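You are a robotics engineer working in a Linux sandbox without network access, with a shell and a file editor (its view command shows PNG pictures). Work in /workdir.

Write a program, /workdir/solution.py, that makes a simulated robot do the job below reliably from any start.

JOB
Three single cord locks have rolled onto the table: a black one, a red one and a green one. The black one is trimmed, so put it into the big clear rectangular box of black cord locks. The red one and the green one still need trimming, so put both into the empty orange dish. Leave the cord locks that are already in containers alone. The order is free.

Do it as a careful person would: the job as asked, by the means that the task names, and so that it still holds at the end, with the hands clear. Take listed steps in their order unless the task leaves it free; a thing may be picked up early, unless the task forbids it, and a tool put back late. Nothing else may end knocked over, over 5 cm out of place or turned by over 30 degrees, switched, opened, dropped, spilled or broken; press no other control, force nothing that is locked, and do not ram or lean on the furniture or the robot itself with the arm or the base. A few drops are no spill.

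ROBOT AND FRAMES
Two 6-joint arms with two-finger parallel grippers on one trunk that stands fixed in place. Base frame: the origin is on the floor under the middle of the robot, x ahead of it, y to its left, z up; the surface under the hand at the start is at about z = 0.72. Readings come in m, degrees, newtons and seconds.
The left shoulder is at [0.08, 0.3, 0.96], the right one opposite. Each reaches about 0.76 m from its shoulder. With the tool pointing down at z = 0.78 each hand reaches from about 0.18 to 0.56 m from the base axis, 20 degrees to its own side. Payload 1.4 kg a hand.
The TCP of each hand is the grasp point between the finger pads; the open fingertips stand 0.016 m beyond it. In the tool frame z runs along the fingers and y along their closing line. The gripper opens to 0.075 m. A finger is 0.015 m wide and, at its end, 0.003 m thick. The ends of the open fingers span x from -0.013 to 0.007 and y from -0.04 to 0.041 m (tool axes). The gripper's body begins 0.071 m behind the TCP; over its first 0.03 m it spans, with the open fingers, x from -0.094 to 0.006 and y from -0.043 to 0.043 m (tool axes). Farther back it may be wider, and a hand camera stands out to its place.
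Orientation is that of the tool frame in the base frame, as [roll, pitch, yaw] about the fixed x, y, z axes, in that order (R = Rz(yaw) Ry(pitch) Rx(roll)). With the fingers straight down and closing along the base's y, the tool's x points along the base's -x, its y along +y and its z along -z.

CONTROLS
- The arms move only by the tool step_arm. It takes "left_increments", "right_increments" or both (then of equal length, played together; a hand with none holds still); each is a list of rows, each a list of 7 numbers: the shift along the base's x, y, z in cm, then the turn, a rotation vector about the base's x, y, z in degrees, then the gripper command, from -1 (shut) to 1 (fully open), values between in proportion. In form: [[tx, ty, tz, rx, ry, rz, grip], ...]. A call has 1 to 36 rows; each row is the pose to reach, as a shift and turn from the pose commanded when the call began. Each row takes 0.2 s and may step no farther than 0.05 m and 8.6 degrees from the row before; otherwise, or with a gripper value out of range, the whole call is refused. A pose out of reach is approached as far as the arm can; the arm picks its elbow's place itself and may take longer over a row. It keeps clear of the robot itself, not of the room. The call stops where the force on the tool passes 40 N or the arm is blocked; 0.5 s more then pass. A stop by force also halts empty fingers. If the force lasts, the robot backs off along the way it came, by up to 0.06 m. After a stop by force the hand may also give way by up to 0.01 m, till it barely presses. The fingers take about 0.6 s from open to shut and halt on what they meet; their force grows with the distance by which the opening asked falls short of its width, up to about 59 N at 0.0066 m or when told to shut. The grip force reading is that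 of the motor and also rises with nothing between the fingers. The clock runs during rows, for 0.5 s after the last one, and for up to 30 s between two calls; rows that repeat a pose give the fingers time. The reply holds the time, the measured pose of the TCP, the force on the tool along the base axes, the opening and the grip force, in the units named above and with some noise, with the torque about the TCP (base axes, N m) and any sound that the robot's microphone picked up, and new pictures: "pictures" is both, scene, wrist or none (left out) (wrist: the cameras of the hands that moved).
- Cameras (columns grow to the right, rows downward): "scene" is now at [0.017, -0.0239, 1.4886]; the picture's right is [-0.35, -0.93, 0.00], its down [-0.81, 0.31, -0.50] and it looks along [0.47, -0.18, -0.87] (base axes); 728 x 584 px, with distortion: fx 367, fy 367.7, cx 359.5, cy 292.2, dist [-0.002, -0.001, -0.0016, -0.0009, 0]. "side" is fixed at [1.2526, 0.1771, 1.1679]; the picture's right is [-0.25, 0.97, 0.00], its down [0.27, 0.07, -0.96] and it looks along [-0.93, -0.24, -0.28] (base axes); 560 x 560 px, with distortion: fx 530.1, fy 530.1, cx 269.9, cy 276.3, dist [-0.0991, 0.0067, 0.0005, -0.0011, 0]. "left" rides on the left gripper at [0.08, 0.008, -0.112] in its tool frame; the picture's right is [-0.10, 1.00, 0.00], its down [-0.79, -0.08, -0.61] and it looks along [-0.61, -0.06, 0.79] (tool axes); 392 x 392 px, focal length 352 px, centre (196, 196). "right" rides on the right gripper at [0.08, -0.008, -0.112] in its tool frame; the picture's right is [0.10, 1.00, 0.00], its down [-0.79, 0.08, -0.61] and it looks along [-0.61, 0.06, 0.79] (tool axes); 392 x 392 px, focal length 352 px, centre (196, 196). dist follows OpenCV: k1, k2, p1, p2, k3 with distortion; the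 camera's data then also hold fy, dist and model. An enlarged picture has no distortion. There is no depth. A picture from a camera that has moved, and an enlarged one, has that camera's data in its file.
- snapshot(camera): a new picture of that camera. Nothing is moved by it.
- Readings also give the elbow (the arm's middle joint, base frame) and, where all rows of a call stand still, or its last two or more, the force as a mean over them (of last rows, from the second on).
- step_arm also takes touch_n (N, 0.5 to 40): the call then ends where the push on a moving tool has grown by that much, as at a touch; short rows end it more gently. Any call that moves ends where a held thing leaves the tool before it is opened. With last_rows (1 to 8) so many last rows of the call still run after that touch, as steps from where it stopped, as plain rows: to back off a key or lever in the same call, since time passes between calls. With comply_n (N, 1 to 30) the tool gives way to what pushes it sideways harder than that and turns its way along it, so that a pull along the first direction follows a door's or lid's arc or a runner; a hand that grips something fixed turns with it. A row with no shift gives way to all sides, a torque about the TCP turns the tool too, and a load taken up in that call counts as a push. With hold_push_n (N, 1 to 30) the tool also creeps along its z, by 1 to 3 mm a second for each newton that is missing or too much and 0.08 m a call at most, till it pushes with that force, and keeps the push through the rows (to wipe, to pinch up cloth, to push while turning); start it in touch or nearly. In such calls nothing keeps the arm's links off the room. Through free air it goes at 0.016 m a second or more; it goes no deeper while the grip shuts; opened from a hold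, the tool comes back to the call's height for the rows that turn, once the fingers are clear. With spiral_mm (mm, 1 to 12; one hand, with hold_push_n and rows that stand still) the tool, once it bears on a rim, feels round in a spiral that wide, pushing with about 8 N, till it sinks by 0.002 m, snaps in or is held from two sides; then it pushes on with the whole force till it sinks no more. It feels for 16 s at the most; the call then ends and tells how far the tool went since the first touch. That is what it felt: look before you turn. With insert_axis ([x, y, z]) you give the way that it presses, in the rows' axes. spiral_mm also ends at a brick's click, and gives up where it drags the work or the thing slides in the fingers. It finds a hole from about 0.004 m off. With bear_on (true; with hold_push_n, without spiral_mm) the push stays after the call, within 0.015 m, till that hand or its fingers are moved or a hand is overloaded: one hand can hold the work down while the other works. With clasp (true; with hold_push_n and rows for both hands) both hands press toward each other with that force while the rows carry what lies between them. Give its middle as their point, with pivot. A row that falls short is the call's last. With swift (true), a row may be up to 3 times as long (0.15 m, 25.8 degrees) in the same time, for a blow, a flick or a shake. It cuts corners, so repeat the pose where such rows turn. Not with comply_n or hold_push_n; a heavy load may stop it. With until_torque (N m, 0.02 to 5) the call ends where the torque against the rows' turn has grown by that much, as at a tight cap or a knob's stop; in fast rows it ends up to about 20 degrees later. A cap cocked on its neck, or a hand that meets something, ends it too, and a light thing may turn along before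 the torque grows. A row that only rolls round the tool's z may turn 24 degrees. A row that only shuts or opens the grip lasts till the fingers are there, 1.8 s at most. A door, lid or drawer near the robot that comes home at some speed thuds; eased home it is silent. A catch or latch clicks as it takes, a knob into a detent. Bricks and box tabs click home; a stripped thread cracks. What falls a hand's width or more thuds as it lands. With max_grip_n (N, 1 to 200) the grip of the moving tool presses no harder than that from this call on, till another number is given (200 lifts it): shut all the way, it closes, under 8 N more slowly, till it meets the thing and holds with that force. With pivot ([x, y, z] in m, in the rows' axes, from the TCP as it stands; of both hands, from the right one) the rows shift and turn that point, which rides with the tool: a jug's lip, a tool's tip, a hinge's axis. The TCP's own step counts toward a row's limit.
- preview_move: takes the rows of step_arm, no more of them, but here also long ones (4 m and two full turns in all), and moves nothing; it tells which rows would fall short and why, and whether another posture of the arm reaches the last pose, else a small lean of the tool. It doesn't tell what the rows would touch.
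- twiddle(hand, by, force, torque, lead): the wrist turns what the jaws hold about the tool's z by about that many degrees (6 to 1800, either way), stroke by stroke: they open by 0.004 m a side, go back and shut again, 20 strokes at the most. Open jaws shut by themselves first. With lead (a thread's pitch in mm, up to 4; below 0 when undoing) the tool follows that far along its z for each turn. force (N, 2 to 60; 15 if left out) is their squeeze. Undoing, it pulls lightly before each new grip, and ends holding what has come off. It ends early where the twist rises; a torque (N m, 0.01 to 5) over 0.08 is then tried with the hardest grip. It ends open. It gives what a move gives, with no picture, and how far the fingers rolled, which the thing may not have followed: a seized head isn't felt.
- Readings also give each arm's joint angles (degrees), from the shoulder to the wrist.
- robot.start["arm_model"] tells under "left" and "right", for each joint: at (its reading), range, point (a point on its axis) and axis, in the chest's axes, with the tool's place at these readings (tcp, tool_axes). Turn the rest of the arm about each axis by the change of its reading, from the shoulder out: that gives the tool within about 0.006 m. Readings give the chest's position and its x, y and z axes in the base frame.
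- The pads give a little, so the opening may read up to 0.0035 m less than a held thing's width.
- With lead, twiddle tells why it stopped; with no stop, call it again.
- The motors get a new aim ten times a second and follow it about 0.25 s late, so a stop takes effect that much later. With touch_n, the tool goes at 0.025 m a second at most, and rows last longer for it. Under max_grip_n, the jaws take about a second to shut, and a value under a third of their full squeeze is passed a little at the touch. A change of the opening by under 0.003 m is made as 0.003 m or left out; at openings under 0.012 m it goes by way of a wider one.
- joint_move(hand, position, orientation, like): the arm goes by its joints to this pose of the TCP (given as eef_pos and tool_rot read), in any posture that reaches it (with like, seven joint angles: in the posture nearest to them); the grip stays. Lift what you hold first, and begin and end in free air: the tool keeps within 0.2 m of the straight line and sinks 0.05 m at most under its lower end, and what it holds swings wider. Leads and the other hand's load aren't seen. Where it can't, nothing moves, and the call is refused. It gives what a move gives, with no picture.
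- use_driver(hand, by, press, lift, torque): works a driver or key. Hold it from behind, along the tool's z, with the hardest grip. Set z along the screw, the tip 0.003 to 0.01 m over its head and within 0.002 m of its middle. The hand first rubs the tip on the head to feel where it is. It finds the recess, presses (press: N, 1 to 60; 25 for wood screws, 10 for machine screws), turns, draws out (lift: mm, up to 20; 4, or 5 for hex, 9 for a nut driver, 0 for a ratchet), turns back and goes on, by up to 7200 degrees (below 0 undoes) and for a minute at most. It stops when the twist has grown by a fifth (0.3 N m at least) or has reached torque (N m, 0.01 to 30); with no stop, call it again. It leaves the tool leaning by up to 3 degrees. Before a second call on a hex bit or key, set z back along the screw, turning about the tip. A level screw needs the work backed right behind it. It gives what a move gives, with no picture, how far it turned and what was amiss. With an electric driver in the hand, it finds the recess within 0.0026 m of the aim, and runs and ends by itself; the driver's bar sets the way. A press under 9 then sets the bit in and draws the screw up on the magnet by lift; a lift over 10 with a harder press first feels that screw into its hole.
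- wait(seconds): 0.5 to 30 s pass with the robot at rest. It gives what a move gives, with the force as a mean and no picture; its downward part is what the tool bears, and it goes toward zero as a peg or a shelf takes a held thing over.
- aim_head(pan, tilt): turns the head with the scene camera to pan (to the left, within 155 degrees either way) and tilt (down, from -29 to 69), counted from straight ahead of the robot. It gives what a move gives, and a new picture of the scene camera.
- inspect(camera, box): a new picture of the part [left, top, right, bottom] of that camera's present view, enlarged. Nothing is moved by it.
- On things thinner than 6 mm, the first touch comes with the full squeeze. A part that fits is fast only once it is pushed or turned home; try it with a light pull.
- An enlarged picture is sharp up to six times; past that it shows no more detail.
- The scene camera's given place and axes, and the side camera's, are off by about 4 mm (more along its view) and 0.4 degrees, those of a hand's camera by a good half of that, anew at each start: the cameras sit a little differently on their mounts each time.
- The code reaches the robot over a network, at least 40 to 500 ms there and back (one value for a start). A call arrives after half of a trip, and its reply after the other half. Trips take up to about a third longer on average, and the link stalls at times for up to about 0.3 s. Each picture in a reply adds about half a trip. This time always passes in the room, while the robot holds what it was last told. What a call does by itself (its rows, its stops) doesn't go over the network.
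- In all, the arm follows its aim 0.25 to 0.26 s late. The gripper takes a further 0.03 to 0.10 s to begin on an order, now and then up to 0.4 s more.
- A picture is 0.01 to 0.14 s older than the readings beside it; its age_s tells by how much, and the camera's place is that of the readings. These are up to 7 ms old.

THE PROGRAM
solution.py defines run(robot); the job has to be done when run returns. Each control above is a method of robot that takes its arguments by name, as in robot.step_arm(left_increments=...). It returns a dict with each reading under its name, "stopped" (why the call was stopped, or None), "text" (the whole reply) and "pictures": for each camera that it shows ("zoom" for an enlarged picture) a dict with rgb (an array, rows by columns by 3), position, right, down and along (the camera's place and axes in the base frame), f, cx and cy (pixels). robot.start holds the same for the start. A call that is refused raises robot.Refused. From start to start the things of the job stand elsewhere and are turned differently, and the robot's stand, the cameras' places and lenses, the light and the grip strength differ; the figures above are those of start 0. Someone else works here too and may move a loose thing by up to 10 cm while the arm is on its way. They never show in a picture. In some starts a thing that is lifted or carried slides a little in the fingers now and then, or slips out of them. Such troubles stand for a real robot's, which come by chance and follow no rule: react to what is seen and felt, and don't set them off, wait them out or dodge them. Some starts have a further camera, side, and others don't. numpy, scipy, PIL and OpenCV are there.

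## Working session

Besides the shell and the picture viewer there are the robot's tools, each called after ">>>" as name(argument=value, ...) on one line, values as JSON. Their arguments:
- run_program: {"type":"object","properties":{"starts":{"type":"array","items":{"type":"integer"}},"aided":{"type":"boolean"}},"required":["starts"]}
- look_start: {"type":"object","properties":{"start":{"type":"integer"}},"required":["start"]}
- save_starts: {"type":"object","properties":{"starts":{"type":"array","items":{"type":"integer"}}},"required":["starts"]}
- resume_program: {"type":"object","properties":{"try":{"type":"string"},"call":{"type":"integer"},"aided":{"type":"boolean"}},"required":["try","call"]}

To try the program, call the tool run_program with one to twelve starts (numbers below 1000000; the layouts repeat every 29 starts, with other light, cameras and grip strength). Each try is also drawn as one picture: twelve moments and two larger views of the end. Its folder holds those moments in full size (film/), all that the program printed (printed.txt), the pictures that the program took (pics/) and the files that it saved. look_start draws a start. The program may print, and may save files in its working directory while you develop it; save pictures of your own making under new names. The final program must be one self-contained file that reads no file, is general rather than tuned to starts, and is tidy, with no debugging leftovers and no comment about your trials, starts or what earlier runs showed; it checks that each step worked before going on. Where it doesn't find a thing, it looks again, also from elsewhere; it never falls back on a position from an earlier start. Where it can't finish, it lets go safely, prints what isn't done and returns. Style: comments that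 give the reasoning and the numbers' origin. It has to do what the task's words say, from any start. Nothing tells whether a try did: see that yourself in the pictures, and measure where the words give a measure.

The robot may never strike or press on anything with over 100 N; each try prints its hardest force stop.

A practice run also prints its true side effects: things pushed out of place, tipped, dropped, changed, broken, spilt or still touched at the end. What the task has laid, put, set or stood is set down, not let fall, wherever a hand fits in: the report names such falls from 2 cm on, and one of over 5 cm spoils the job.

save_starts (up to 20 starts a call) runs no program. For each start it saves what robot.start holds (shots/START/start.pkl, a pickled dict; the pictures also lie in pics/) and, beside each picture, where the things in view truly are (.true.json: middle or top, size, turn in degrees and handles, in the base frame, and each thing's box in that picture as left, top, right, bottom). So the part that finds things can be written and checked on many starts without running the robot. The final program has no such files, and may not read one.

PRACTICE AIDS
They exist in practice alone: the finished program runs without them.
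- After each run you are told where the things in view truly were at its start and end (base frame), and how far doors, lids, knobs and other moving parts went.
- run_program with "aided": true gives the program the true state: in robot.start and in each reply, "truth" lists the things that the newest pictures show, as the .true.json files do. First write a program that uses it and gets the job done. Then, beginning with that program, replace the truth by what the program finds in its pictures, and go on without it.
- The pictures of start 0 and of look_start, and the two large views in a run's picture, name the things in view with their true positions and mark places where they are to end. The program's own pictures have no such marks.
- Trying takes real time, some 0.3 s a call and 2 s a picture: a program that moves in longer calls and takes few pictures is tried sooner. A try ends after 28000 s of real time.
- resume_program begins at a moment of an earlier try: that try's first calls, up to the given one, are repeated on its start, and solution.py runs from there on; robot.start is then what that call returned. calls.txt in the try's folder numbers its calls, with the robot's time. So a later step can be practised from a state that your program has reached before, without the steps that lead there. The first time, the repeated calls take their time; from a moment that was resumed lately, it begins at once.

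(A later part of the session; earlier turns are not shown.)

```bash
cd /workdir && wc -l src/*.py && cat src/a_head.py src/b_kin.py
```

```text
   53 src/a_head.py
  106 src/b_kin.py
  270 src/c_see.py
  175 src/d_arm.py
  207 src/e_plan.py
  310 src/f_job.py
   22 src/z_dev.py
 1143 total
"""Sort three loose cord locks: black into the clear box, red and green into the dish.

The head camera finds the box, the dish and the locks. A hand's camera then
guides its fingers onto a lock, and the same views calibrate the arm, whose
readings are some degrees off. The box is deep and far, so as a rule only one
arm fits into it: the other one first lays the black lock where that arm can
take it, and a box that is too far is drawn nearer and pushed back afterwards.
"""
from dataclasses import dataclass

import cv2
import numpy as np
from scipy.optimize import least_squares
from scipy.spatial import ConvexHull
from scipy.spatial.transform import Rotation

# Sizes in metres, measured in enlarged pictures and by touch.
TABLE = 0.72
FLOOR = TABLE + 0.004  # inside the box and the dish
LOCK_R = 0.0079  # a lock is a ball with a flat above and below ...
LOCK_MID = 0.0064  # ... so that its middle is this high over what it lies on,
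CAP_END, CAP_R = 0.0128, 0.0045  # and its sprung plunger ends in a cap
DISH_R, DISH_FLOOR_R, DISH_TOP = 0.1, 0.058, TABLE + 0.037
BOX_HALF = np.array([0.1565, 0.1425])  # to the outside of the rim
BOX_TOP, BOX_RIM, BOX_TAPER = TABLE + 0.135, 0.013, 0.09
TABLE_AREA = np.array([[0.1, -0.5], [1.0, 0.5]])  # searched: all that the arms reach ahead, and a box's width
COLOURS = ("red", "green", "black")


@dataclass(eq=False)
class Lock:
    colour: str
    pos: np.ndarray  # the ball's middle
    plunger: float  # azimuth of the plunger, degrees
    by_head: bool  # found by the head camera, so fit to calibrate an arm


@dataclass
class Box:
    centre: np.ndarray  # x, y
    axes: np.ndarray  # rows: along the long side, along the short side

    def local(self, points):
        return (points[..., :2] - self.centre) @ self.axes.T

    def outside(self, points):
        """Level distance from the rim's outline, negative within it."""
        over = abs(self.local(points)) - BOX_HALF
        return np.linalg.norm(np.maximum(over, 0), axis=-1) + np.minimum(over.max(-1), 0)

    def corners(self, inset=0.0):
        signs = np.array([[1, 1], [1, -1], [-1, -1], [-1, 1]])
        return self.centre + (signs * (BOX_HALF - inset)) @ self.axes

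# ---------------------------------------------------------------- arm geometry

SIDE = {"left": 1, "right": -1}
# From robot.start["arm_model"]: upper arm, forearm, pitch joint to wrist
# centre, wrist centre to TCP along the tool's z and along its x.
UPPER, FORE, WRIST, HAND, HAND_X = 0.264, 0.2522, 0.074, 0.1664, 0.044
# Shoulder to pitch joint at the most: just short of straight, and on the way,
# where the sag must not push a command out of reach nor the elbow snap through.
SPAN, EASY_SPAN = 0.5145, 0.502
TIP = 0.016  # the fingertips' z in tool axes
# Degrees, as counted in forward(): within the stops by more than the readings'
# errors, and with the turret and the elbow well clear of the robot's trunk.
JOINT_RANGE = np.array([[-80, -25, -150, -96, -70, -112], [80, 110, 0, 68, 70, 112]])
UP = np.array([0.0, 0.0, 1.0])


def dot(a, b):
    return (a * b).sum(-1)


def turret(side):
    """Where the arm's upright first axis stands, at the shoulder's height."""
    return np.array([0.06, 0.3 * SIDE[side], 0.96])


def in_plane(azimuth, elevation):
    return np.stack([np.cos(elevation) * np.cos(azimuth),
                     np.cos(elevation) * np.sin(azimuth), np.sin(elevation)], -1)


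def forward(side, q):
    """Tool pose for q = (turret, shoulder, elbow, pitch, yaw, roll) in radians.

    Also gives the elbow, the pitch joint and the wrist centre.
    """
    azimuth, yaw, roll = q[..., 0], q[..., 4:5], q[..., 5:6]
    slope = np.cumsum(q[..., 1:4], -1)
    out, link = in_plane(azimuth, 0 * azimuth), in_plane(azimuth, slope[..., 2])
    across = np.cross(UP, out)
    elbow = turret(side) + 0.02 * out + UPPER * in_plane(azimuth, slope[..., 0])
    pitch = elbow + FORE * in_plane(azimuth, slope[..., 1])
    wrist = pitch + WRIST * link
    z = np.cos(yaw) * link + np.sin(yaw) * across
    x = np.cross(across, link)
    x = np.cos(roll) * x + np.sin(roll) * np.cross(z, x)
    rot = np.stack([x, np.cross(z, x), z], -1)
    return wrist + HAND_X * x + HAND * z, rot, (elbow, pitch, wrist)


def inverse(side, pos, rot, span=SPAN):
    """Joint angles (elbow up) and by how much the pose lies out of reach.

    That is negative within reach and infinite past a joint's stop. A pose
    that is too far is drawn in toward the turret.
    """
    x, z = rot[..., 0], rot[..., 2]
    wrist = pos - HAND_X * x - HAND * z - turret(side)
    azimuth = np.arctan2(wrist[..., 1], wrist[..., 0])
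    out = in_plane(azimuth, 0 * azimuth)
    across = np.cross(UP, out)
    slope = np.arctan2(z[..., 2], dot(z, out))
    slope = np.where(slope > np.pi / 2, slope - 2 * np.pi, slope)
    link = in_plane(azimuth, slope)
    x0 = np.cross(across, link)
    pitch = wrist - WRIST * link - 0.02 * out
    far, high = dot(pitch, out), pitch[..., 2]
    beyond = far - np.sqrt(np.maximum(span ** 2 - high ** 2, 0))
    far = far - np.maximum(beyond, 0)
    span2 = far ** 2 + high ** 2
    elbow = -np.arccos(np.clip((span2 - UPPER ** 2 - FORE ** 2) / (2 * UPPER * FORE), -1, 1))
    shoulder = np.arctan2(high, far) - np.arctan2(FORE * np.sin(elbow), UPPER + FORE * np.cos(elbow))
    q = np.stack([azimuth, shoulder, elbow, slope - shoulder - elbow,
                  np.arcsin(np.clip(dot(z, across), -1, 1)),
                  np.arctan2(dot(x, np.cross(z, x0)), dot(x, x0))], -1)
    free = ((np.degrees(q) > JOINT_RANGE[0]) & (np.degrees(q) < JOINT_RANGE[1])).all(-1)
    return q, np.where(free, beyond, np.inf)


def attitude(azimuth, lean, incline):
    """Tool axes with the fingers leaning from straight down toward an azimuth.

    Degrees. The camera trails underneath, and the closing line runs across
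    that azimuth, inclined from level by the last angle.
    """
    angles = np.stack(np.broadcast_arrays(azimuth, incline, 180.0 - np.asarray(lean)), -1)
    return Rotation.from_euler("ZXY", angles.reshape(-1, 3), degrees=True).as_matrix()


def hand_spheres(side, gap):
    """The hand as spheres (x, y, z, radius in tool axes), from its data sheet and pictures."""
    lines = [[(-0.044, 0, -0.09, 0.031), (-0.044, 0, -HAND, 0.038)],  # motors
             [(0, 0, -0.117, 0.006), (0.075, 0.008 * SIDE[side], -0.117, 0.006)]]  # camera stalk
    for sign in (-1, 1):
        finger = [(0.011, 0.035, -0.055), (0.009, 0.02, -0.025), (0.007, 0.005, 0), (0.005, 0.003, TIP),
                  (-0.006, 0.003, TIP), (-0.02, 0.006, 0), (-0.045, 0.015, -0.03), (-0.09, 0.035, -0.055)]
        lines.append([(x, sign * (gap / 2 + y), z, 0) for x, y, z in finger + finger[:1]])
        lines.append([(x, sign * 0.048, -0.07, 0.006) for x in (-0.09, 0.004)])
    lines += [[(x, y, -0.07, 0.006) for y in (-0.048, 0.048)] for x in (-0.09, 0.004)]
    spheres = [np.array([(0.088, 0.008 * SIDE[side], -0.12, 0.016)])]  # camera
    for line in map(np.array, lines):
        for a, b in zip(line, line[1:]):
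            # No gap may be wider than the box's rim, or that could slip through.
            count = int(np.linalg.norm(b[:3] - a[:3]) / (0.012 + a[3])) + 2
            spheres.append(np.linspace(a, b, count))
    return np.unique(np.vstack(spheres).round(5), axis=0)
```

```bash
cd /workdir && cat src/c_see.py
```

```text
# -------------------------------------------------------------------- pictures

AXES = ("right", "down", "along")
CELL = LOCK_R / 8  # of the views in which locks are sought


def at_height(xy, z):
    xy = np.asarray(xy, float)[..., :2]
    return np.concatenate([xy, np.full(xy.shape[:-1] + (1,), z)], -1)


def unit(v):
    return v / np.linalg.norm(v, axis=-1, keepdims=True)


def circle(count):
    angles = np.arange(count) * 2 * np.pi / count
    return np.stack([np.cos(angles), np.sin(angles)], -1)


def grid(low, high, step):
    return np.stack(np.meshgrid(np.arange(low[0], high[0], step),
                                np.arange(low[1], high[1], step), indexing="ij"), -1)


def project(pic, points):
    """Pixels of base-frame points; enlarged pictures have no distortion."""
    d = points - pic["position"]
    depth = np.maximum(d @ pic["along"], 1e-3)
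    return np.stack([pic["cx"] + pic["f"] * (d @ pic["right"]) / depth,
                     pic["cy"] + pic["f"] * (d @ pic["down"]) / depth], -1)


def sample(image, pixels):
    """Values at a 2-D array of pixel places, 0 outside the picture."""
    pixels = (pixels - 0.5).astype(np.float32)
    return cv2.remap(image.astype(np.float32), pixels[..., 0], pixels[..., 1], cv2.INTER_LINEAR)


def enlarge(robot, camera, view, size, points, margin):
    """A new picture of the part of a camera's view that shows the points and a margin round them."""
    pixels = project(view, points)
    border = margin * view["f"] / np.linalg.norm(points - view["position"], axis=-1).min()
    limit = np.array([size[1], size[0]])
    low = np.clip(pixels.min(0) - border, 0, limit - 40)
    high = np.clip(pixels.max(0) + border, low + 40, limit)
    return robot.inspect(camera=camera, box=[int(v) for v in (*low, *high)])["pictures"]["zoom"]


def top_view(pic, z, step):
    """The picture as laid on a level plane over the table, and each cell's x, y."""
    cells = grid(*TABLE_AREA, step)
    return sample(pic["rgb"], project(pic, at_height(cells, z))), cells


def disc_kernel(inner, outer):
    """Mean over a ring, radii in cells."""
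    n = int(np.ceil(outer))
    radius = np.hypot(*np.mgrid[-n:n + 1, -n:n + 1])
    ring = ((radius >= inner) & (radius <= outer)).astype(np.float32)
    return ring / ring.sum()


def paleness(rgb, colour=None):
    """High on wood, yellow sheet and dish, low on a lock of that colour or of any.

    Each lock lacks red or green light, and each ground has both. Where the
    colour is known, their ratio does better: a shadow leaves it alone.
    """
    r, g = (rgb[..., i].astype(np.float32) + 8 for i in (0, 1))
    return {"red": g / r, "green": r / g, "black": r, None: np.minimum(r, g)}[colour]


def colour_of(rgb):
    r, g, b = np.asarray(rgb, float) + 4
    if r > 1.9 * g and r > 1.5 * b:
        return "red"
    if g > 1.45 * r and g > 1.12 * b:
        return "green"
    return "black" if b > 0.85 * max(r, g) else None


def find_dish(pic):
    """The middle of the orange disc of the dish's size, or None."""
    step = 0.002
    view, cells = top_view(pic, DISH_TOP, step)
    r, g, b = np.moveaxis(view, -1, 0) + 1
    # Red things in the room have less green, brown wood has less blue.
    orange = ((r > 1.5 * g) & (g > 0.24 * r) & (b > 0.14 * r) & (r > 1.6 * b) & (r > 90)).astype(np.float32)
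    inside, rim, around = (cv2.filter2D(orange, -1, disc_kernel(a / step, c / step), borderType=cv2.BORDER_CONSTANT)
                           for a, c in ((0, DISH_R), (DISH_R - 0.01, DISH_R), (DISH_R, DISH_R + 0.01)))
    score = inside + rim - 2 * around
    best = np.unravel_index(score.argmax(), score.shape)
    return cells[best] if score[best] > 0.9 else None


def rim_contrast(pic, blue, centres, yaw):
    """How well a box's rim fits at each centre: 0 not at all, 1 all round.

    The rim is a band of double plastic, bluer than what lies beside it. On the
    side that faces the camera its skirt hides the edge, so that one is left out.
    """
    axes = np.array([[np.cos(yaw), np.sin(yaw)], [-np.sin(yaw), np.cos(yaw)]])
    along = np.linspace(-0.85, 0.85, 14)[:, None]
    view = unit(np.mean(centres, 0) - pic["position"][:2])
    total = weight = 0
    for i, sign in ((0, 1), (0, -1), (1, 1), (1, -1)):
        normal = sign * axes[i]
        edge = centres[:, None] + BOX_HALF[i] * normal + along * BOX_HALF[1 - i] * axes[1 - i]
        for inset, away in ((0.0, normal), (BOX_RIM, -normal)):
            if away @ view > -0.3:
                on, off = (sample(blue, project(pic, at_height(edge - inset * normal + d * away, BOX_TOP)))
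                           for d in (-0.003, 0.003))
                total = total + np.tanh((on - off) / 0.08).mean(-1)
                weight += 1
    return total / weight, axes


def find_box(pic):
    """The box from its rim, searched around each large heap of black, or None."""
    step = 0.004
    view, cells = top_view(pic, TABLE + 0.035, step)  # the heap's top
    black = ((view[..., 0] < 60) & (view[..., 2] > 1.15 * view[..., 0] + 2)).astype(np.float32)
    heap = cv2.filter2D(black, -1, disc_kernel(0, 0.11 / step), borderType=cv2.BORDER_CONSTANT)
    blue = np.log(cv2.GaussianBlur(pic["rgb"][..., 2].astype(np.float32), (0, 0), 1.0) + 20)
    best_score, best_box = 0.4, None
    while heap.max() > 0.25:
        centre = cells[np.unravel_index(heap.argmax(), heap.shape)]
        heap[np.linalg.norm(cells - centre, axis=-1) < 0.2] = 0
        yaw = 0.0
        for reach, fine, turn, fine_turn in ((0.09, 0.004, 90, 2.0), (0.005, 0.001, 2, 0.5)):
            offsets = np.arange(-reach, reach + fine / 2, fine)
            centres = centre + np.stack(np.meshgrid(offsets, offsets), -1).reshape(-1, 2)
            yaws = yaw + np.radians(np.arange(-turn, turn + fine_turn / 2, fine_turn))
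            fits = [rim_contrast(pic, blue, centres, a) for a in yaws]
            scores = np.array([fit[0] for fit in fits])
            i, j = np.unravel_index(scores.argmax(), scores.shape)
            yaw, centre = yaws[i], centres[j]
        if scores[i, j] > best_score:
            best_score, best_box = scores[i, j], Box(centre, fits[i][1])
    return best_box


def dark_spots(view, colour=None):
    """Row, column, contrast and colour of each lock-sized dark spot in a view of CELL-sized cells."""
    radius = LOCK_R / CELL
    pale = np.log(paleness(view, colour))
    contrast = cv2.filter2D(pale, -1, disc_kernel(1.4 * radius, 2 * radius))
    contrast -= cv2.filter2D(pale, -1, disc_kernel(0, 0.75 * radius))
    peaks = (contrast > 0.25) & (contrast == cv2.dilate(contrast, np.ones((int(2 * radius),) * 2)))
    mean = cv2.filter2D(view, -1, disc_kernel(0, 0.7 * radius))
    return [(i, j, contrast[i, j], colour_of(mean[i, j])) for i, j in zip(*np.nonzero(peaks))]


def loose_spots(pic):
    """Colour and x, y of what may be single locks on the table, the most distinct first."""
    view, cells = top_view(pic, TABLE + LOCK_MID, CELL)
    spots = []
    for i, j, contrast, colour in dark_spots(view):
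        core, ground = (sample(view, (np.array([j, i]) + 0.5 + share * LOCK_R / CELL * circle(24))[None])[0]
                        for share in (0.5, 1.75))
        # The plunger, a neighbour or the table's edge may darken part of the
        # ground round it. A blue ground is another container, not the table or the dish.
        bare = np.mean((paleness(ground) > 1.4 * paleness(core).mean()) & (ground[:, 2] < 1.3 * ground[:, 0]))
        if colour and bare > 0.55:
            spots.append((bare * contrast, colour, cells[i, j]))
    return [spot[1:] for spot in sorted(spots, key=lambda spot: -spot[0])]


def facing_plane(pic, point):
    """Two unit vectors across the line of sight to a point, and its range."""
    sight = unit(point - pic["position"])
    right = unit(np.cross(pic["down"], sight))
    return np.array([right, np.cross(sight, right)]), np.linalg.norm(point - pic["position"])


def fit_ball(pic, guess, colour):
    """A lock's middle from its outline: the circle's size gives the range.

    The plunger, the flats and shadows lie off that circle and are outvoted.
    None where no such circle is found near the guess.
    """
    rng = np.random.default_rng(0)
    pale = cv2.GaussianBlur(paleness(pic["rgb"], colour), (0, 0), 0.8)
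    spokes, radii = circle(120), np.arange(0.5, 1.6, 0.01) * LOCK_R
    for _ in range(2):
        plane, distance = facing_plane(pic, guess)
        profile = sample(pale, project(pic, guess + (spokes[:, None] * radii[:, None]) @ plane))
        # The square root keeps a shadow's edge weaker than the lock's own.
        rise = cv2.Sobel(cv2.GaussianBlur(np.sqrt(profile), (9, 1), 1.5), -1, 1, 0, ksize=1)
        edge = spokes * radii[rise.argmax(1)][:, None] / LOCK_R
        terms, square = np.c_[2 * edge, np.ones(len(edge))], dot(edge, edge)
        triples = (rng.integers(0, 120, (400, 1)) + rng.integers(12, 48, (400, 3)).cumsum(1)) % 120
        circles = (np.linalg.pinv(terms[triples]) @ square[triples][..., None])[..., 0]
        for tolerance in (0.025, 0.025, 0.02, 0.02):
            radius = np.sqrt(np.maximum(circles[:, 2] + dot(circles[:, :2], circles[:, :2]), 0))
            misfit = abs(np.linalg.norm(edge - circles[:, None, :2], axis=-1) - radius[:, None])
            votes = (misfit < tolerance) & (abs(radius - 1) < 0.25)[:, None]
            best = votes.sum(1).argmax()
            if votes[best].sum() < 30:
                return None
            middle, size, agreed = circles[best, :2], radius[best], votes[best]
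            circles = np.linalg.lstsq(terms[agreed], square[agreed], rcond=None)[0][None]
        sight = unit(guess + LOCK_R * middle @ plane - pic["position"])
        guess = pic["position"] + sight * np.hypot(distance / size, LOCK_R)
    return guess if agreed.mean() > 0.4 else None


def find_lock(pic, guess, reach, colour):
    """The middle of the lock of that colour nearest to the line of sight to a point, or None."""
    half = reach + 2 * LOCK_R
    cells = guess + grid((-half, -half), (half, half), CELL) @ facing_plane(pic, guess)[0]
    spots = [cells[i, j] for i, j, _, seen in dark_spots(sample(pic["rgb"], project(pic, cells)), colour)
             if seen == colour and np.linalg.norm(cells[i, j] - guess) < reach]
    for spot in sorted(spots, key=lambda spot: np.linalg.norm(spot - guess)):
        middle = fit_ball(pic, spot, colour)
        if middle is not None:
            return middle
    return None


def plunger_azimuth(pic, middle, colour):
    """The level direction in which the plunger best explains the dark beside the ball."""
    plane, _ = facing_plane(pic, middle)
    scale = 20 / LOCK_R  # cells per metre
    offsets = np.stack(np.meshgrid(np.arange(-40, 41), np.arange(-40, 41)), -1) / scale
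    pale = np.log(paleness(sample(pic["rgb"], project(pic, middle + offsets @ plane)), colour))
    radius = np.linalg.norm(offsets, axis=-1) / LOCK_R
    beside = (radius > 1.05) & (radius < 2)
    dark = np.clip(0.5 * (np.median(pale[radius < 0.9]) + np.median(pale[beside])) - pale, -0.3, 0.3)
    scores, azimuths = [], np.arange(0, 360, 4)
    for azimuth in np.radians(azimuths):
        axis = in_plane(azimuth, 0.0)
        ring = CAP_R * circle(12) @ np.array([np.cross(UP, axis), UP])
        outline = np.vstack([ring + CAP_END * axis, 0.8 * ring + 0.007 * axis]) @ plane.T
        mask = np.zeros(pale.shape, np.uint8)
        cv2.fillConvexPoly(mask, cv2.convexHull(np.round(outline * scale + 40).astype(np.int32)), 1)
        scores.append(dark[beside & (mask > 0)].sum())
    return float(azimuths[np.argmax(scores)])


def find_fingertips(pic, gap):
    """How far the hand's camera sits from its given place, or None; all in tool axes.

    Each fingertip's outline is slid over the picture till it lies on the edge
    from dark to bright; the two shifts and their difference give all three axes.
    """
    bright = np.log(cv2.GaussianBlur(pic["rgb"][..., 0].astype(np.float32), (0, 0), 1.0) + 10)
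    pixel = pic["f"] / 0.15 / 1000  # pixels to a millimetre at the fingertips
    steps = np.arange(-7, 7.01, 0.125) * pixel
    shifts = np.stack(np.meshgrid(steps, steps), -1).reshape(-1, 2)
    tips, seen = [], []
    for sign in (-1, 1):
        # Outer edge, end and back edge of a finger, as averaged from many pictures.
        outline = np.array([[7.0, 4.6, 0], [5.0, 3.3, 16], [4.6, 0.5, 16], [-5.6, 0.5, 16], [-11.7, 0.5, 7.5]]) / 1000
        outline[:, 1] = sign * (outline[:, 1] + gap / 2)
        corners = project(pic, outline)
        part = np.linspace(0.1, 0.9, 6)[:, None, None]
        points = (corners[:-1] + part * np.diff(corners, axis=0)).reshape(-1, 2)
        normals = np.tile(unit(np.diff(corners, axis=0))[:, ::-1] * [1, -1], (6, 1))
        normals *= np.sign(dot(normals, points - corners.mean(0)))[:, None] * 0.4 * pixel
        rise = sample(bright, points + shifts[:, None] + normals) - sample(bright, points + shifts[:, None] - normals)
        score = np.tanh(rise / 0.4).mean(1)
        if score.max() < 0.5:
            return None
        tips.append(outline[2])
        seen.append(corners[2] + shifts[score.argmax()])
    fit = least_squares(lambda mm: (project(pic, tips - mm / 1000) - seen).ravel() / pixel, np.zeros(3))
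    return fit.x / 1000 if abs(fit.fun).max() < 0.5 and abs(fit.x).max() < 12 else None
```

```bash
cd /workdir && cat src/d_arm.py src/e_plan.py
```

```text
# ------------------------------------------------------------------------ arm

OPEN_GAP = 0.03  # 7 mm to spare on each side of a lock
GRIP_N = 12  # ample for two grams, and gentle on the plastic
# How far the joints' true angles may lie from their readings (together 2 to 6
# degrees at the hand), and the TCP from where the head camera would place it.
OFFSET_SPREAD = np.radians([0.8, 1.0, 1.5, 2.8, 2.0, 2.0])
PLACE_SPREAD = np.array([0.008, 0.008, 0.004])
ROW_TURNS = np.radians([4, 3.5, 5, 7, 7, 7])  # of each joint in a row; faster, the soft arm swings


class Setback(Exception):
    """A step did not work; the job goes on from a new look at the table."""


class Arm:
    """One arm, moved and seen in the frame in which the head camera finds things."""

    def __init__(self, robot, side):
        self.robot, self.side = robot, side
        self.grip = 1.0
        self.note(robot.start)
        self.home = self.reading
        pic, (pos, rot) = robot.start["pictures"][side], self.reading
        self.size = pic["rgb"].shape
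        self.lens = {key: pic[key] for key in ("f", "cx", "cy")}
        self.mount = {key: pic[key] @ rot for key in AXES}
        self.mount["position"] = (pic["position"] - pos) @ rot
        self.mount_errors = []
        self.check_mount(pic); self.mount_errors = []  # DEV
        self.sightings = {}  # for each lock, pairs of a reading and its place in tool axes
        self.calibrate()

    def note(self, reply):
        angles = reply[self.side + "_tool_rot"]
        self.reading = (np.array(reply[self.side + "_eef_pos"]),
                        Rotation.from_euler("xyz", angles, degrees=True).as_matrix())
        self.gap = reply[self.side + "_finger_gap"]
        self.push_up = reply[self.side + "_contact_force"][2]

    def corrected(self, reading, errors):
        """The true pose for a reading, given six joint offsets and a shift."""
        q = inverse(self.side, *reading)[0]
        pos, rot, _ = forward(self.side, np.array([q, q + errors[:6]]))
        return reading[0] + pos[1] - pos[0] + errors[6:], rot[1]

    def calibrate(self):
        """Fit the errors so that the locks seen from the hand lie where the head saw them."""
        def misfits(errors):
            rows = [errors[:6] / OFFSET_SPREAD, (self.corrected(self.home, errors)[0] - self.home[0]) / PLACE_SPREAD]
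            for lock, views in self.sightings.items():
                poses = [self.corrected(reading, errors) for reading, _ in views]
                places = np.array([pos + rot @ (seen + self.mount_error) for (pos, rot), (_, seen) in zip(poses, views)])
                # The hand's views agree with each other better than with the head's.
                rows += [(places - places.mean(0)).ravel() / 0.0006, (places.mean(0) - lock.pos) / 0.002]
            return np.concatenate(rows)

        self.errors = least_squares(misfits, np.zeros(9), x_scale=0.01, loss="soft_l1").x

    @property
    def pose(self):
        return self.corrected(self.reading, self.errors)

    @property
    def mount_error(self):
        return np.median(self.mount_errors, 0) if self.mount_errors else np.zeros(3)

    @property
    def holds(self):
        """A lock is 13 to 21 mm across, and the pads give a little."""
        return self.grip < -0.9 and 0.009 < self.gap < 0.024

    def joints(self, pos, rot, span=SPAN):
        return inverse(self.side, pos - self.errors[6:], rot, span)

    def at_ease(self, pos, rot):
        """The pose, drawn in if it would all but straighten the elbow."""
        return forward(self.side, self.joints(pos, rot, EASY_SPAN)[0])[0] + self.errors[6:], rot

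    def check_mount(self, pic):
        """Measure the camera's place against the fingertips, if they stand out."""
        error = find_fingertips({**pic, **self.mount}, self.gap)
        log("   mount", self.side, None if error is None else error * 1000)  # DEV
        if error is not None:
            self.mount_errors.append(error)

    def camera(self, pic=None):
        """A picture of the hand's camera (or its whole view) from its true place."""
        pos, rot = self.pose
        axes = {key: rot @ self.mount[key] for key in AXES}
        return {**(pic or self.lens), **axes, "position": pos + rot @ (self.mount["position"] + self.mount_error)}

    def zoom(self, points, margin):
        """An enlarged picture; its data also tell where the arm has come to rest."""
        pic = enlarge(self.robot, self.side, self.camera(), self.size, points, margin)
        rot = sum(np.outer(pic[key], self.mount[key]) for key in AXES)
        self.reading = (pic["position"] - rot @ self.mount["position"], Rotation.from_matrix(rot).as_matrix())
        return self.camera(pic)

    def step(self, rows):
        """Play rows of shift (cm) and turn (degrees); a stopped call is a setback."""
        rows = [[float(value) for value in row] + [self.grip] for row in rows]
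        reply = self.robot.step_arm(**{self.side + "_increments": rows}, max_grip_n=GRIP_N)
        self.note(reply)
        log("   step", self.side, len(rows), self.reading[0] * 1000, "gap", self.gap, reply[self.side + "_finger_force"], "F", reply[self.side + "_contact_force"], "el", reply[self.side + "_joint angles"][3], reply["stopped"] or "", *["SHORT " + str(v)[:90] for k, v in reply.items() if "out of reach" in k])  # DEV
        if reply["stopped"]:
            raise Setback(f"the {self.side} arm stopped: {reply['stopped']}")

    def set_gap(self, gap):
        self.grip = gap / 0.0375 - 1
        self.step(np.zeros((5, 6)))

    def line(self, start, end, bow=0.0, span=SPAN):
        """Joint angles along a straight or sideways bowed way between two poses.

        The tool turns as the joints would, which keeps them off their stops.
        """
        (a, _), (b, _) = start, end
        qa, qb = self.joints(*start)[0], self.joints(*end)[0]
        length = np.linalg.norm(b - a) + 2 * abs(bow)
        count = int(max(length / 0.01, np.degrees(abs(qb - qa)[[0, 3, 4, 5]]).max() / 2)) + 2
        part = np.linspace(0, 1, count)[:, None]
        aside = unit(np.cross(UP, b - a) + 1e-9)
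        pos = a + part * (b - a) + bow * np.sin(np.pi * part) * aside
        return self.joints(pos, forward(self.side, qa + part * (qb - qa))[1], span)[0]

    def follow(self, path, pace=0.03):
        """Move through closely spaced joint angles, at most pace a row, easing in and out.

        Rows count from the present reading, which takes out the sag so far.
        """
        pos, rot, _ = forward(self.side, path - self.errors[:6])
        turns = Rotation.from_matrix(rot)
        need = np.max([np.linalg.norm(np.diff(pos, axis=0), axis=-1) / pace,
                       np.degrees((turns[1:] * turns[:-1].inv()).magnitude()) / 7,
                       (abs(np.diff(path, axis=0)) / ROW_TURNS).max(1)], 0)
        rows_so_far = np.r_[0, np.cumsum(need + 1e-9)]
        strides = np.convolve(np.ones(int(rows_so_far[-1]) + 1), np.ones(3))
        places = rows_so_far[-1] * np.cumsum(strides) / strides.sum()
        q = np.stack([np.interp(places, rows_so_far, angles) for angles in path.T], -1)
        pos, rot, _ = forward(self.side, q - self.errors[:6])
        for first in range(0, len(q), 36):
            part = slice(first, first + 36)
            turns = Rotation.from_matrix(rot[part] @ self.reading[1].T).as_rotvec(degrees=True)
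            self.step(np.c_[100 * (pos[part] - self.reading[0]), turns])
            # A row out of reach ends a call without counting as a stop.
            if np.linalg.norm(self.reading[0] - pos[part][-1]) > 0.03:
                raise Setback(f"the {self.side} arm did not get where it was sent")

    def go(self, pos, rot, within=0.005):
        """Go straight to a near pose in free air; friction and sag can leave a first move 1 cm off."""
        for _ in range(3):
            if np.linalg.norm(self.pose[0] - pos) < within + max(self.joints(pos, rot)[1], 0):
                break
            log("   go", self.side, "by", (pos - self.pose[0]) * 1000)  # DEV
            self.follow(self.line(self.pose, (pos, rot)), 0.012)

    def creep(self, in_tool, target, within):
        """Bring a point of the tool to a target in steps that make any touch a soft one.

        Ends early where the hand bears on something. Friction alone reads as
        up to 3 N and swallows up to 1 cm of command; a touch adds 0.4 N a mm.
        """
        def left():
            pos, rot = self.pose
            return target - pos - rot @ in_tool

        stalled = 0
        for _ in range(8 + int(np.linalg.norm(left()) / 0.003)):
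            way = left()
            if (abs(way) < within).all() or (stalled >= 2 and self.push_up > 6) or stalled >= 7:
                break
            self.step([[*(100 * np.clip(way, -0.004, 0.004)), 0, 0, 0]])
            stalled = stalled + 1 if way[2] < -within and left()[2] - way[2] < 0.0007 else 0

# ------------------------------------------------------------------- planning

# The attitudes to choose from: azimuth, lean and incline in degrees. A lean
# past 52 degrees would bring the hand's camera down on the table.
AZIMUTH, LEAN, INCLINE = (angles.ravel() for angles in np.meshgrid(
    np.arange(-180, 180, 7.5), np.r_[-30:40:5, 40:53:2], np.arange(-42, 43, 7)))
ATTITUDES = attitude(AZIMUTH, LEAN, INCLINE)
RELEASE_GAP = 0.024  # enough to let go; a narrow hand has more room
BACK_OFF = 0.07  # from the grasp to the first look: a lock 3 cm off is still in view


@dataclass
class Plan:
    cost: float  # 1 stands for a slight drawback, 10 for a grave one
    pos: np.ndarray = None  # the TCP's
    rot: np.ndarray = None
    spot: np.ndarray = None  # the lock's middle


def cheapest(plans):
    return min(plans, key=lambda plan: plan.cost, default=Plan(np.inf))


@dataclass
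class Room:
    dish: np.ndarray  # x, y
    box: Box
    locks: list
    table: ConvexHull = None  # of all that was seen standing on the table

    def in_dish(self, points):
        return np.linalg.norm(points[..., :2] - self.dish, axis=-1) < DISH_R - 0.01

    def resting(self, xy):
        """The middle of a lock that lies at x, y."""
        return at_height(xy, (FLOOR if self.in_dish(xy) else TABLE) + LOCK_MID)

    def on_table(self, points):
        """The least distance that there can be to the table's edge."""
        planes = self.table.equations
        return -(points[..., :2] @ planes[:, :2].T + planes[:, 2]).max(-1)

    def distance(self, points, but=None):
        """From points to the box's walls, the dish's wall and the locks, but one."""
        z = points[..., 2]
        out = self.box.outside(points)
        wall = np.maximum(out, -out - BOX_RIM - BOX_TAPER * np.maximum(BOX_TOP - z, 0))
        box = np.hypot(np.maximum(wall, 0), np.maximum(z - BOX_TOP, 0))
        radius = np.linalg.norm(points[..., :2] - self.dish, axis=-1)
        rim = np.hypot(np.maximum(radius - DISH_R, 0), np.maximum(z - DISH_TOP, 0))
        slope = (z - FLOOR + DISH_FLOOR_R - radius) * 0.7  # its wall rises at 45 degrees
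        nearest = np.minimum(box, np.maximum(rim, slope * (radius < DISH_R)))
        for lock in self.locks:
            if lock is not but:
                nearest = np.minimum(nearest, np.linalg.norm(points - lock.pos, axis=-1) - CAP_END)
        return nearest

    def clearance(self, arm, q, gap, but=None, every=1):
        """The least room round the hand and the forearm for each set of joint angles.

        Testing only every so many spheres gives a quick upper bound.
        """
        pos, rot, (elbow, pitch, wrist) = forward(arm.side, q)
        hand = hand_spheres(arm.side, gap)[::-every]
        links = np.stack([(wrist + pitch) / 2, pitch, 0.75 * pitch + 0.25 * elbow, (pitch + elbow) / 2], 1)
        points = np.concatenate([pos[:, None] + hand[:, :3] @ rot.transpose(0, 2, 1), links], 1) + arm.errors[6:]
        radii = np.r_[hand[:, 3], [0.04] * 4]
        room = self.distance(points, but) - radii
        # The fingers are meant to come down to the table or into the box's
        # loose heap; nothing behind them is.
        behind = np.r_[hand[:, 2] < -0.05, [True] * 4]
        ground = TABLE + 0.015 * (self.box.outside(points[:, behind]) < 0)
        return np.minimum(room.min(1), (points[:, behind, 2] - radii[behind] - ground).min(1))


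def tightness(clearance):
    """The cost of little room; 3 cm cover all errors, 1 cm the calibrated ones."""
    return np.where(clearance > 0.002, (np.maximum(0.03 - clearance, 0) / 0.01) ** 2, np.inf)


def best_pose(arm, room, spots, spot_costs, grips, costs, gap, but=None, back_off=0.0):
    """The best of all attitudes that bring the grip point to one of the spots.

    grips holds that point in tool axes and costs the cost, for each attitude.
    """
    best = Plan(np.inf)
    chosen = np.isfinite(costs)
    rots, costs = ATTITUDES[chosen], costs[chosen]
    offsets = (rots @ np.broadcast_to(grips, (len(chosen), 3))[chosen, :, None])[..., 0]
    now = arm.joints(*arm.pose)[0]
    for k in np.argsort(spot_costs):
        if spot_costs[k] + costs.min() >= best.cost:
            break
        pos = spots[k] - offsets
        q, beyond = arm.joints(pos, rots)
        # A pose just out of reach is kept: the arm may prove longer once calibrated.
        total = spot_costs[k] + costs + (np.maximum(beyond + 0.008, 0) / 0.004) ** 2 + np.clip(20 * beyond + 0.6, 0, 0.5)
        total += 0.3 * abs(q - now)[:, 4:].sum(1) + np.where(beyond < 0.025, 0, np.inf)
        hopeful = np.flatnonzero(total < best.cost)
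        bound = total[hopeful] + tightness(room.clearance(arm, q[hopeful], gap, but, every=12))
        order = np.argsort(bound)
        for first in range(0, len(order), 100):
            if bound[order[first]] >= best.cost:
                break
            part = hopeful[order[first:first + 100]]
            full = total[part] + tightness(room.clearance(arm, q[part], gap, but))
            if back_off:
                hover = arm.joints(pos[part] - back_off * rots[part, :, 2], rots[part])[0]
                full += 0.5 * tightness(room.clearance(arm, hover, gap, but))
            i = full.argmin()
            if full[i] < best.cost:
                best = Plan(full[i], pos[part[i]], rots[part[i]], spots[k])
    return best


def grip_points(rots):
    """Where a lock on the table lies between the pads when their lowest corner is 1 mm over it."""
    down = -rots[..., 2, :]
    middle = np.array([0.0, 0.0, TIP - LOCK_MID + 0.001])
    corner = 0.0053 * abs(down[..., 0]) + (LOCK_R + 0.002) * abs(down[..., 1]) + (TIP - middle[2]) * down[..., 2]
    way = down * [1, 0, 1]
    return middle + ((corner - LOCK_MID + 0.001) / dot(way, way))[..., None] * way


def azimuth_of(rot):
    return np.degrees(np.arctan2(-rot[0, 1], rot[1, 1]))


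def plunger_cost(plunger, azimuth):
    """Pads that close along the plunger meet its cap first and may spin the lock."""
    return 2.5 * np.clip((abs((plunger - azimuth + 90) % 180 - 90) - 20) / 35, 0, 1)


def grasp_costs():
    """Upright and level is best; an incline leaves little of the pads on the ball."""
    return np.where(abs(INCLINE) < 22, (LEAN / 45) ** 2 + (INCLINE / 6) ** 2, np.inf)


def plan_grasp(arm, room, lock):
    costs = grasp_costs() + plunger_cost(lock.plunger, AZIMUTH)
    return best_pose(arm, room, [lock.pos], [0.0], grip_points(ATTITUDES), costs, OPEN_GAP, lock, BACK_OFF)


def tilt_costs(grasp):
    """A lock that is set down tilted rolls back onto its flat, so keep it level if possible."""
    return np.degrees(np.arccos(np.clip(ATTITUDES[:, 2] @ grasp.rot[2], -1, 1))) / 40


def plan_dish(arm, room, lock, grasp, grip):
    """A place on the dish's flat floor, apart from a lock that is there."""
    spots = at_height(room.dish + 0.022 * circle(8), FLOOR + LOCK_MID)
    return best_pose(arm, room, spots, np.zeros(len(spots)), grip, tilt_costs(grasp), RELEASE_GAP, lock)


def plan_box(arm, room, grip):
    """A place in the box. Letting go above its floor is the price of room over the near rim."""
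    inner = BOX_HALF - 0.05
    xy = room.box.centre + np.stack(np.meshgrid(*np.linspace(-inner, inner, 8).T), -1).reshape(-1, 2) @ room.box.axes
    falls = {0.0: 0.0, 0.012: 0.7, 0.024: 3.5, 0.036: 6.0}
    spots = np.vstack([at_height(xy, FLOOR + LOCK_MID + fall) for fall in falls])
    # Attitudes that the wrist cannot take at the box's middle are not worth trying.
    middle = at_height(room.box.centre, FLOOR)
    usable = np.isfinite(arm.joints(middle, ATTITUDES)[1]) & (AZIMUTH % 15 == 0)
    costs = np.where(usable, (LEAN / 60) ** 2, np.inf)
    return best_pose(arm, room, spots, np.repeat(list(falls.values()), len(xy)), grip, costs, RELEASE_GAP)


def plan_relay(giver, taker, room, lock, grasp, grip):
    """Where and how one arm lays a lock on the table so that the other can take it well."""
    spots = at_height(grid(*TABLE_AREA, 0.025).reshape(-1, 2), TABLE + LOCK_MID)
    free = (room.on_table(spots) > 0.02) & (room.distance(spots, lock) > 0.035)
    spots = spots[free & (room.box.outside(spots) > 0) & ~room.in_dish(spots)]
    spot_costs = 5 * np.linalg.norm(spots - lock.pos, axis=-1) + 40 * np.maximum(0.05 - room.on_table(spots), 0)
    take = best_pose(taker, room, spots, spot_costs, grip_points(ATTITUDES), grasp_costs(), OPEN_GAP, lock, BACK_OFF)
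    if take.pos is None:
        return take
    plunger = lock.plunger + AZIMUTH - azimuth_of(grasp.rot)  # it turns with the hand
    costs = 8 * tilt_costs(grasp) + plunger_cost(plunger, azimuth_of(take.rot))
    return best_pose(giver, room, [take.spot], [take.cost], grip, costs, RELEASE_GAP, lock)


def travel(arm, room, goal, but=None, carrying=False):
    """Go up, across and down, by the lowest way that has room all along.

    A lock that slips should have a short fall, and onto the table.
    """
    start = arm.pose
    best, best_cost = None, np.inf
    for height in np.arange(min(max(start[0][2], goal[0][2], TABLE + 0.07), TABLE + 0.25), TABLE + 0.26, 0.015):
        up, over = (arm.at_ease(at_height(pos, height), rot) for pos, rot in (start, goal))
        for bow in np.linalg.norm(up[0] - over[0]) * np.array([0, -0.15, 0.15, -0.3, 0.3]):
            across = arm.line(up, over, bow, EASY_SPAN)
            cost = 10 * height + 3 * abs(bow)
            cost += 20 * min(tightness(room.clearance(arm, across, arm.gap, but).min()), 50)
            if carrying:
                cost += 50 * max(-room.on_table(forward(arm.side, across)[0] + arm.errors[6:]).min(), 0)
            if cost < best_cost:
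                best, best_cost = (up, across, over), cost
    up, across, over = best
    log("  travel", arm.side, "height", up[0][2] * 1000, "clear", 1000 * room.clearance(arm, across, arm.gap, but).min())  # DEV
    if best_cost > 200:
        raise Setback(f"no clear way for the {arm.side} arm")
    arm.go(*up, within=0.008)
    arm.follow(across, 0.025 if carrying else 0.035)
    arm.go(*over, within=0.012)
    arm.go(*goal, within=0.008)
```

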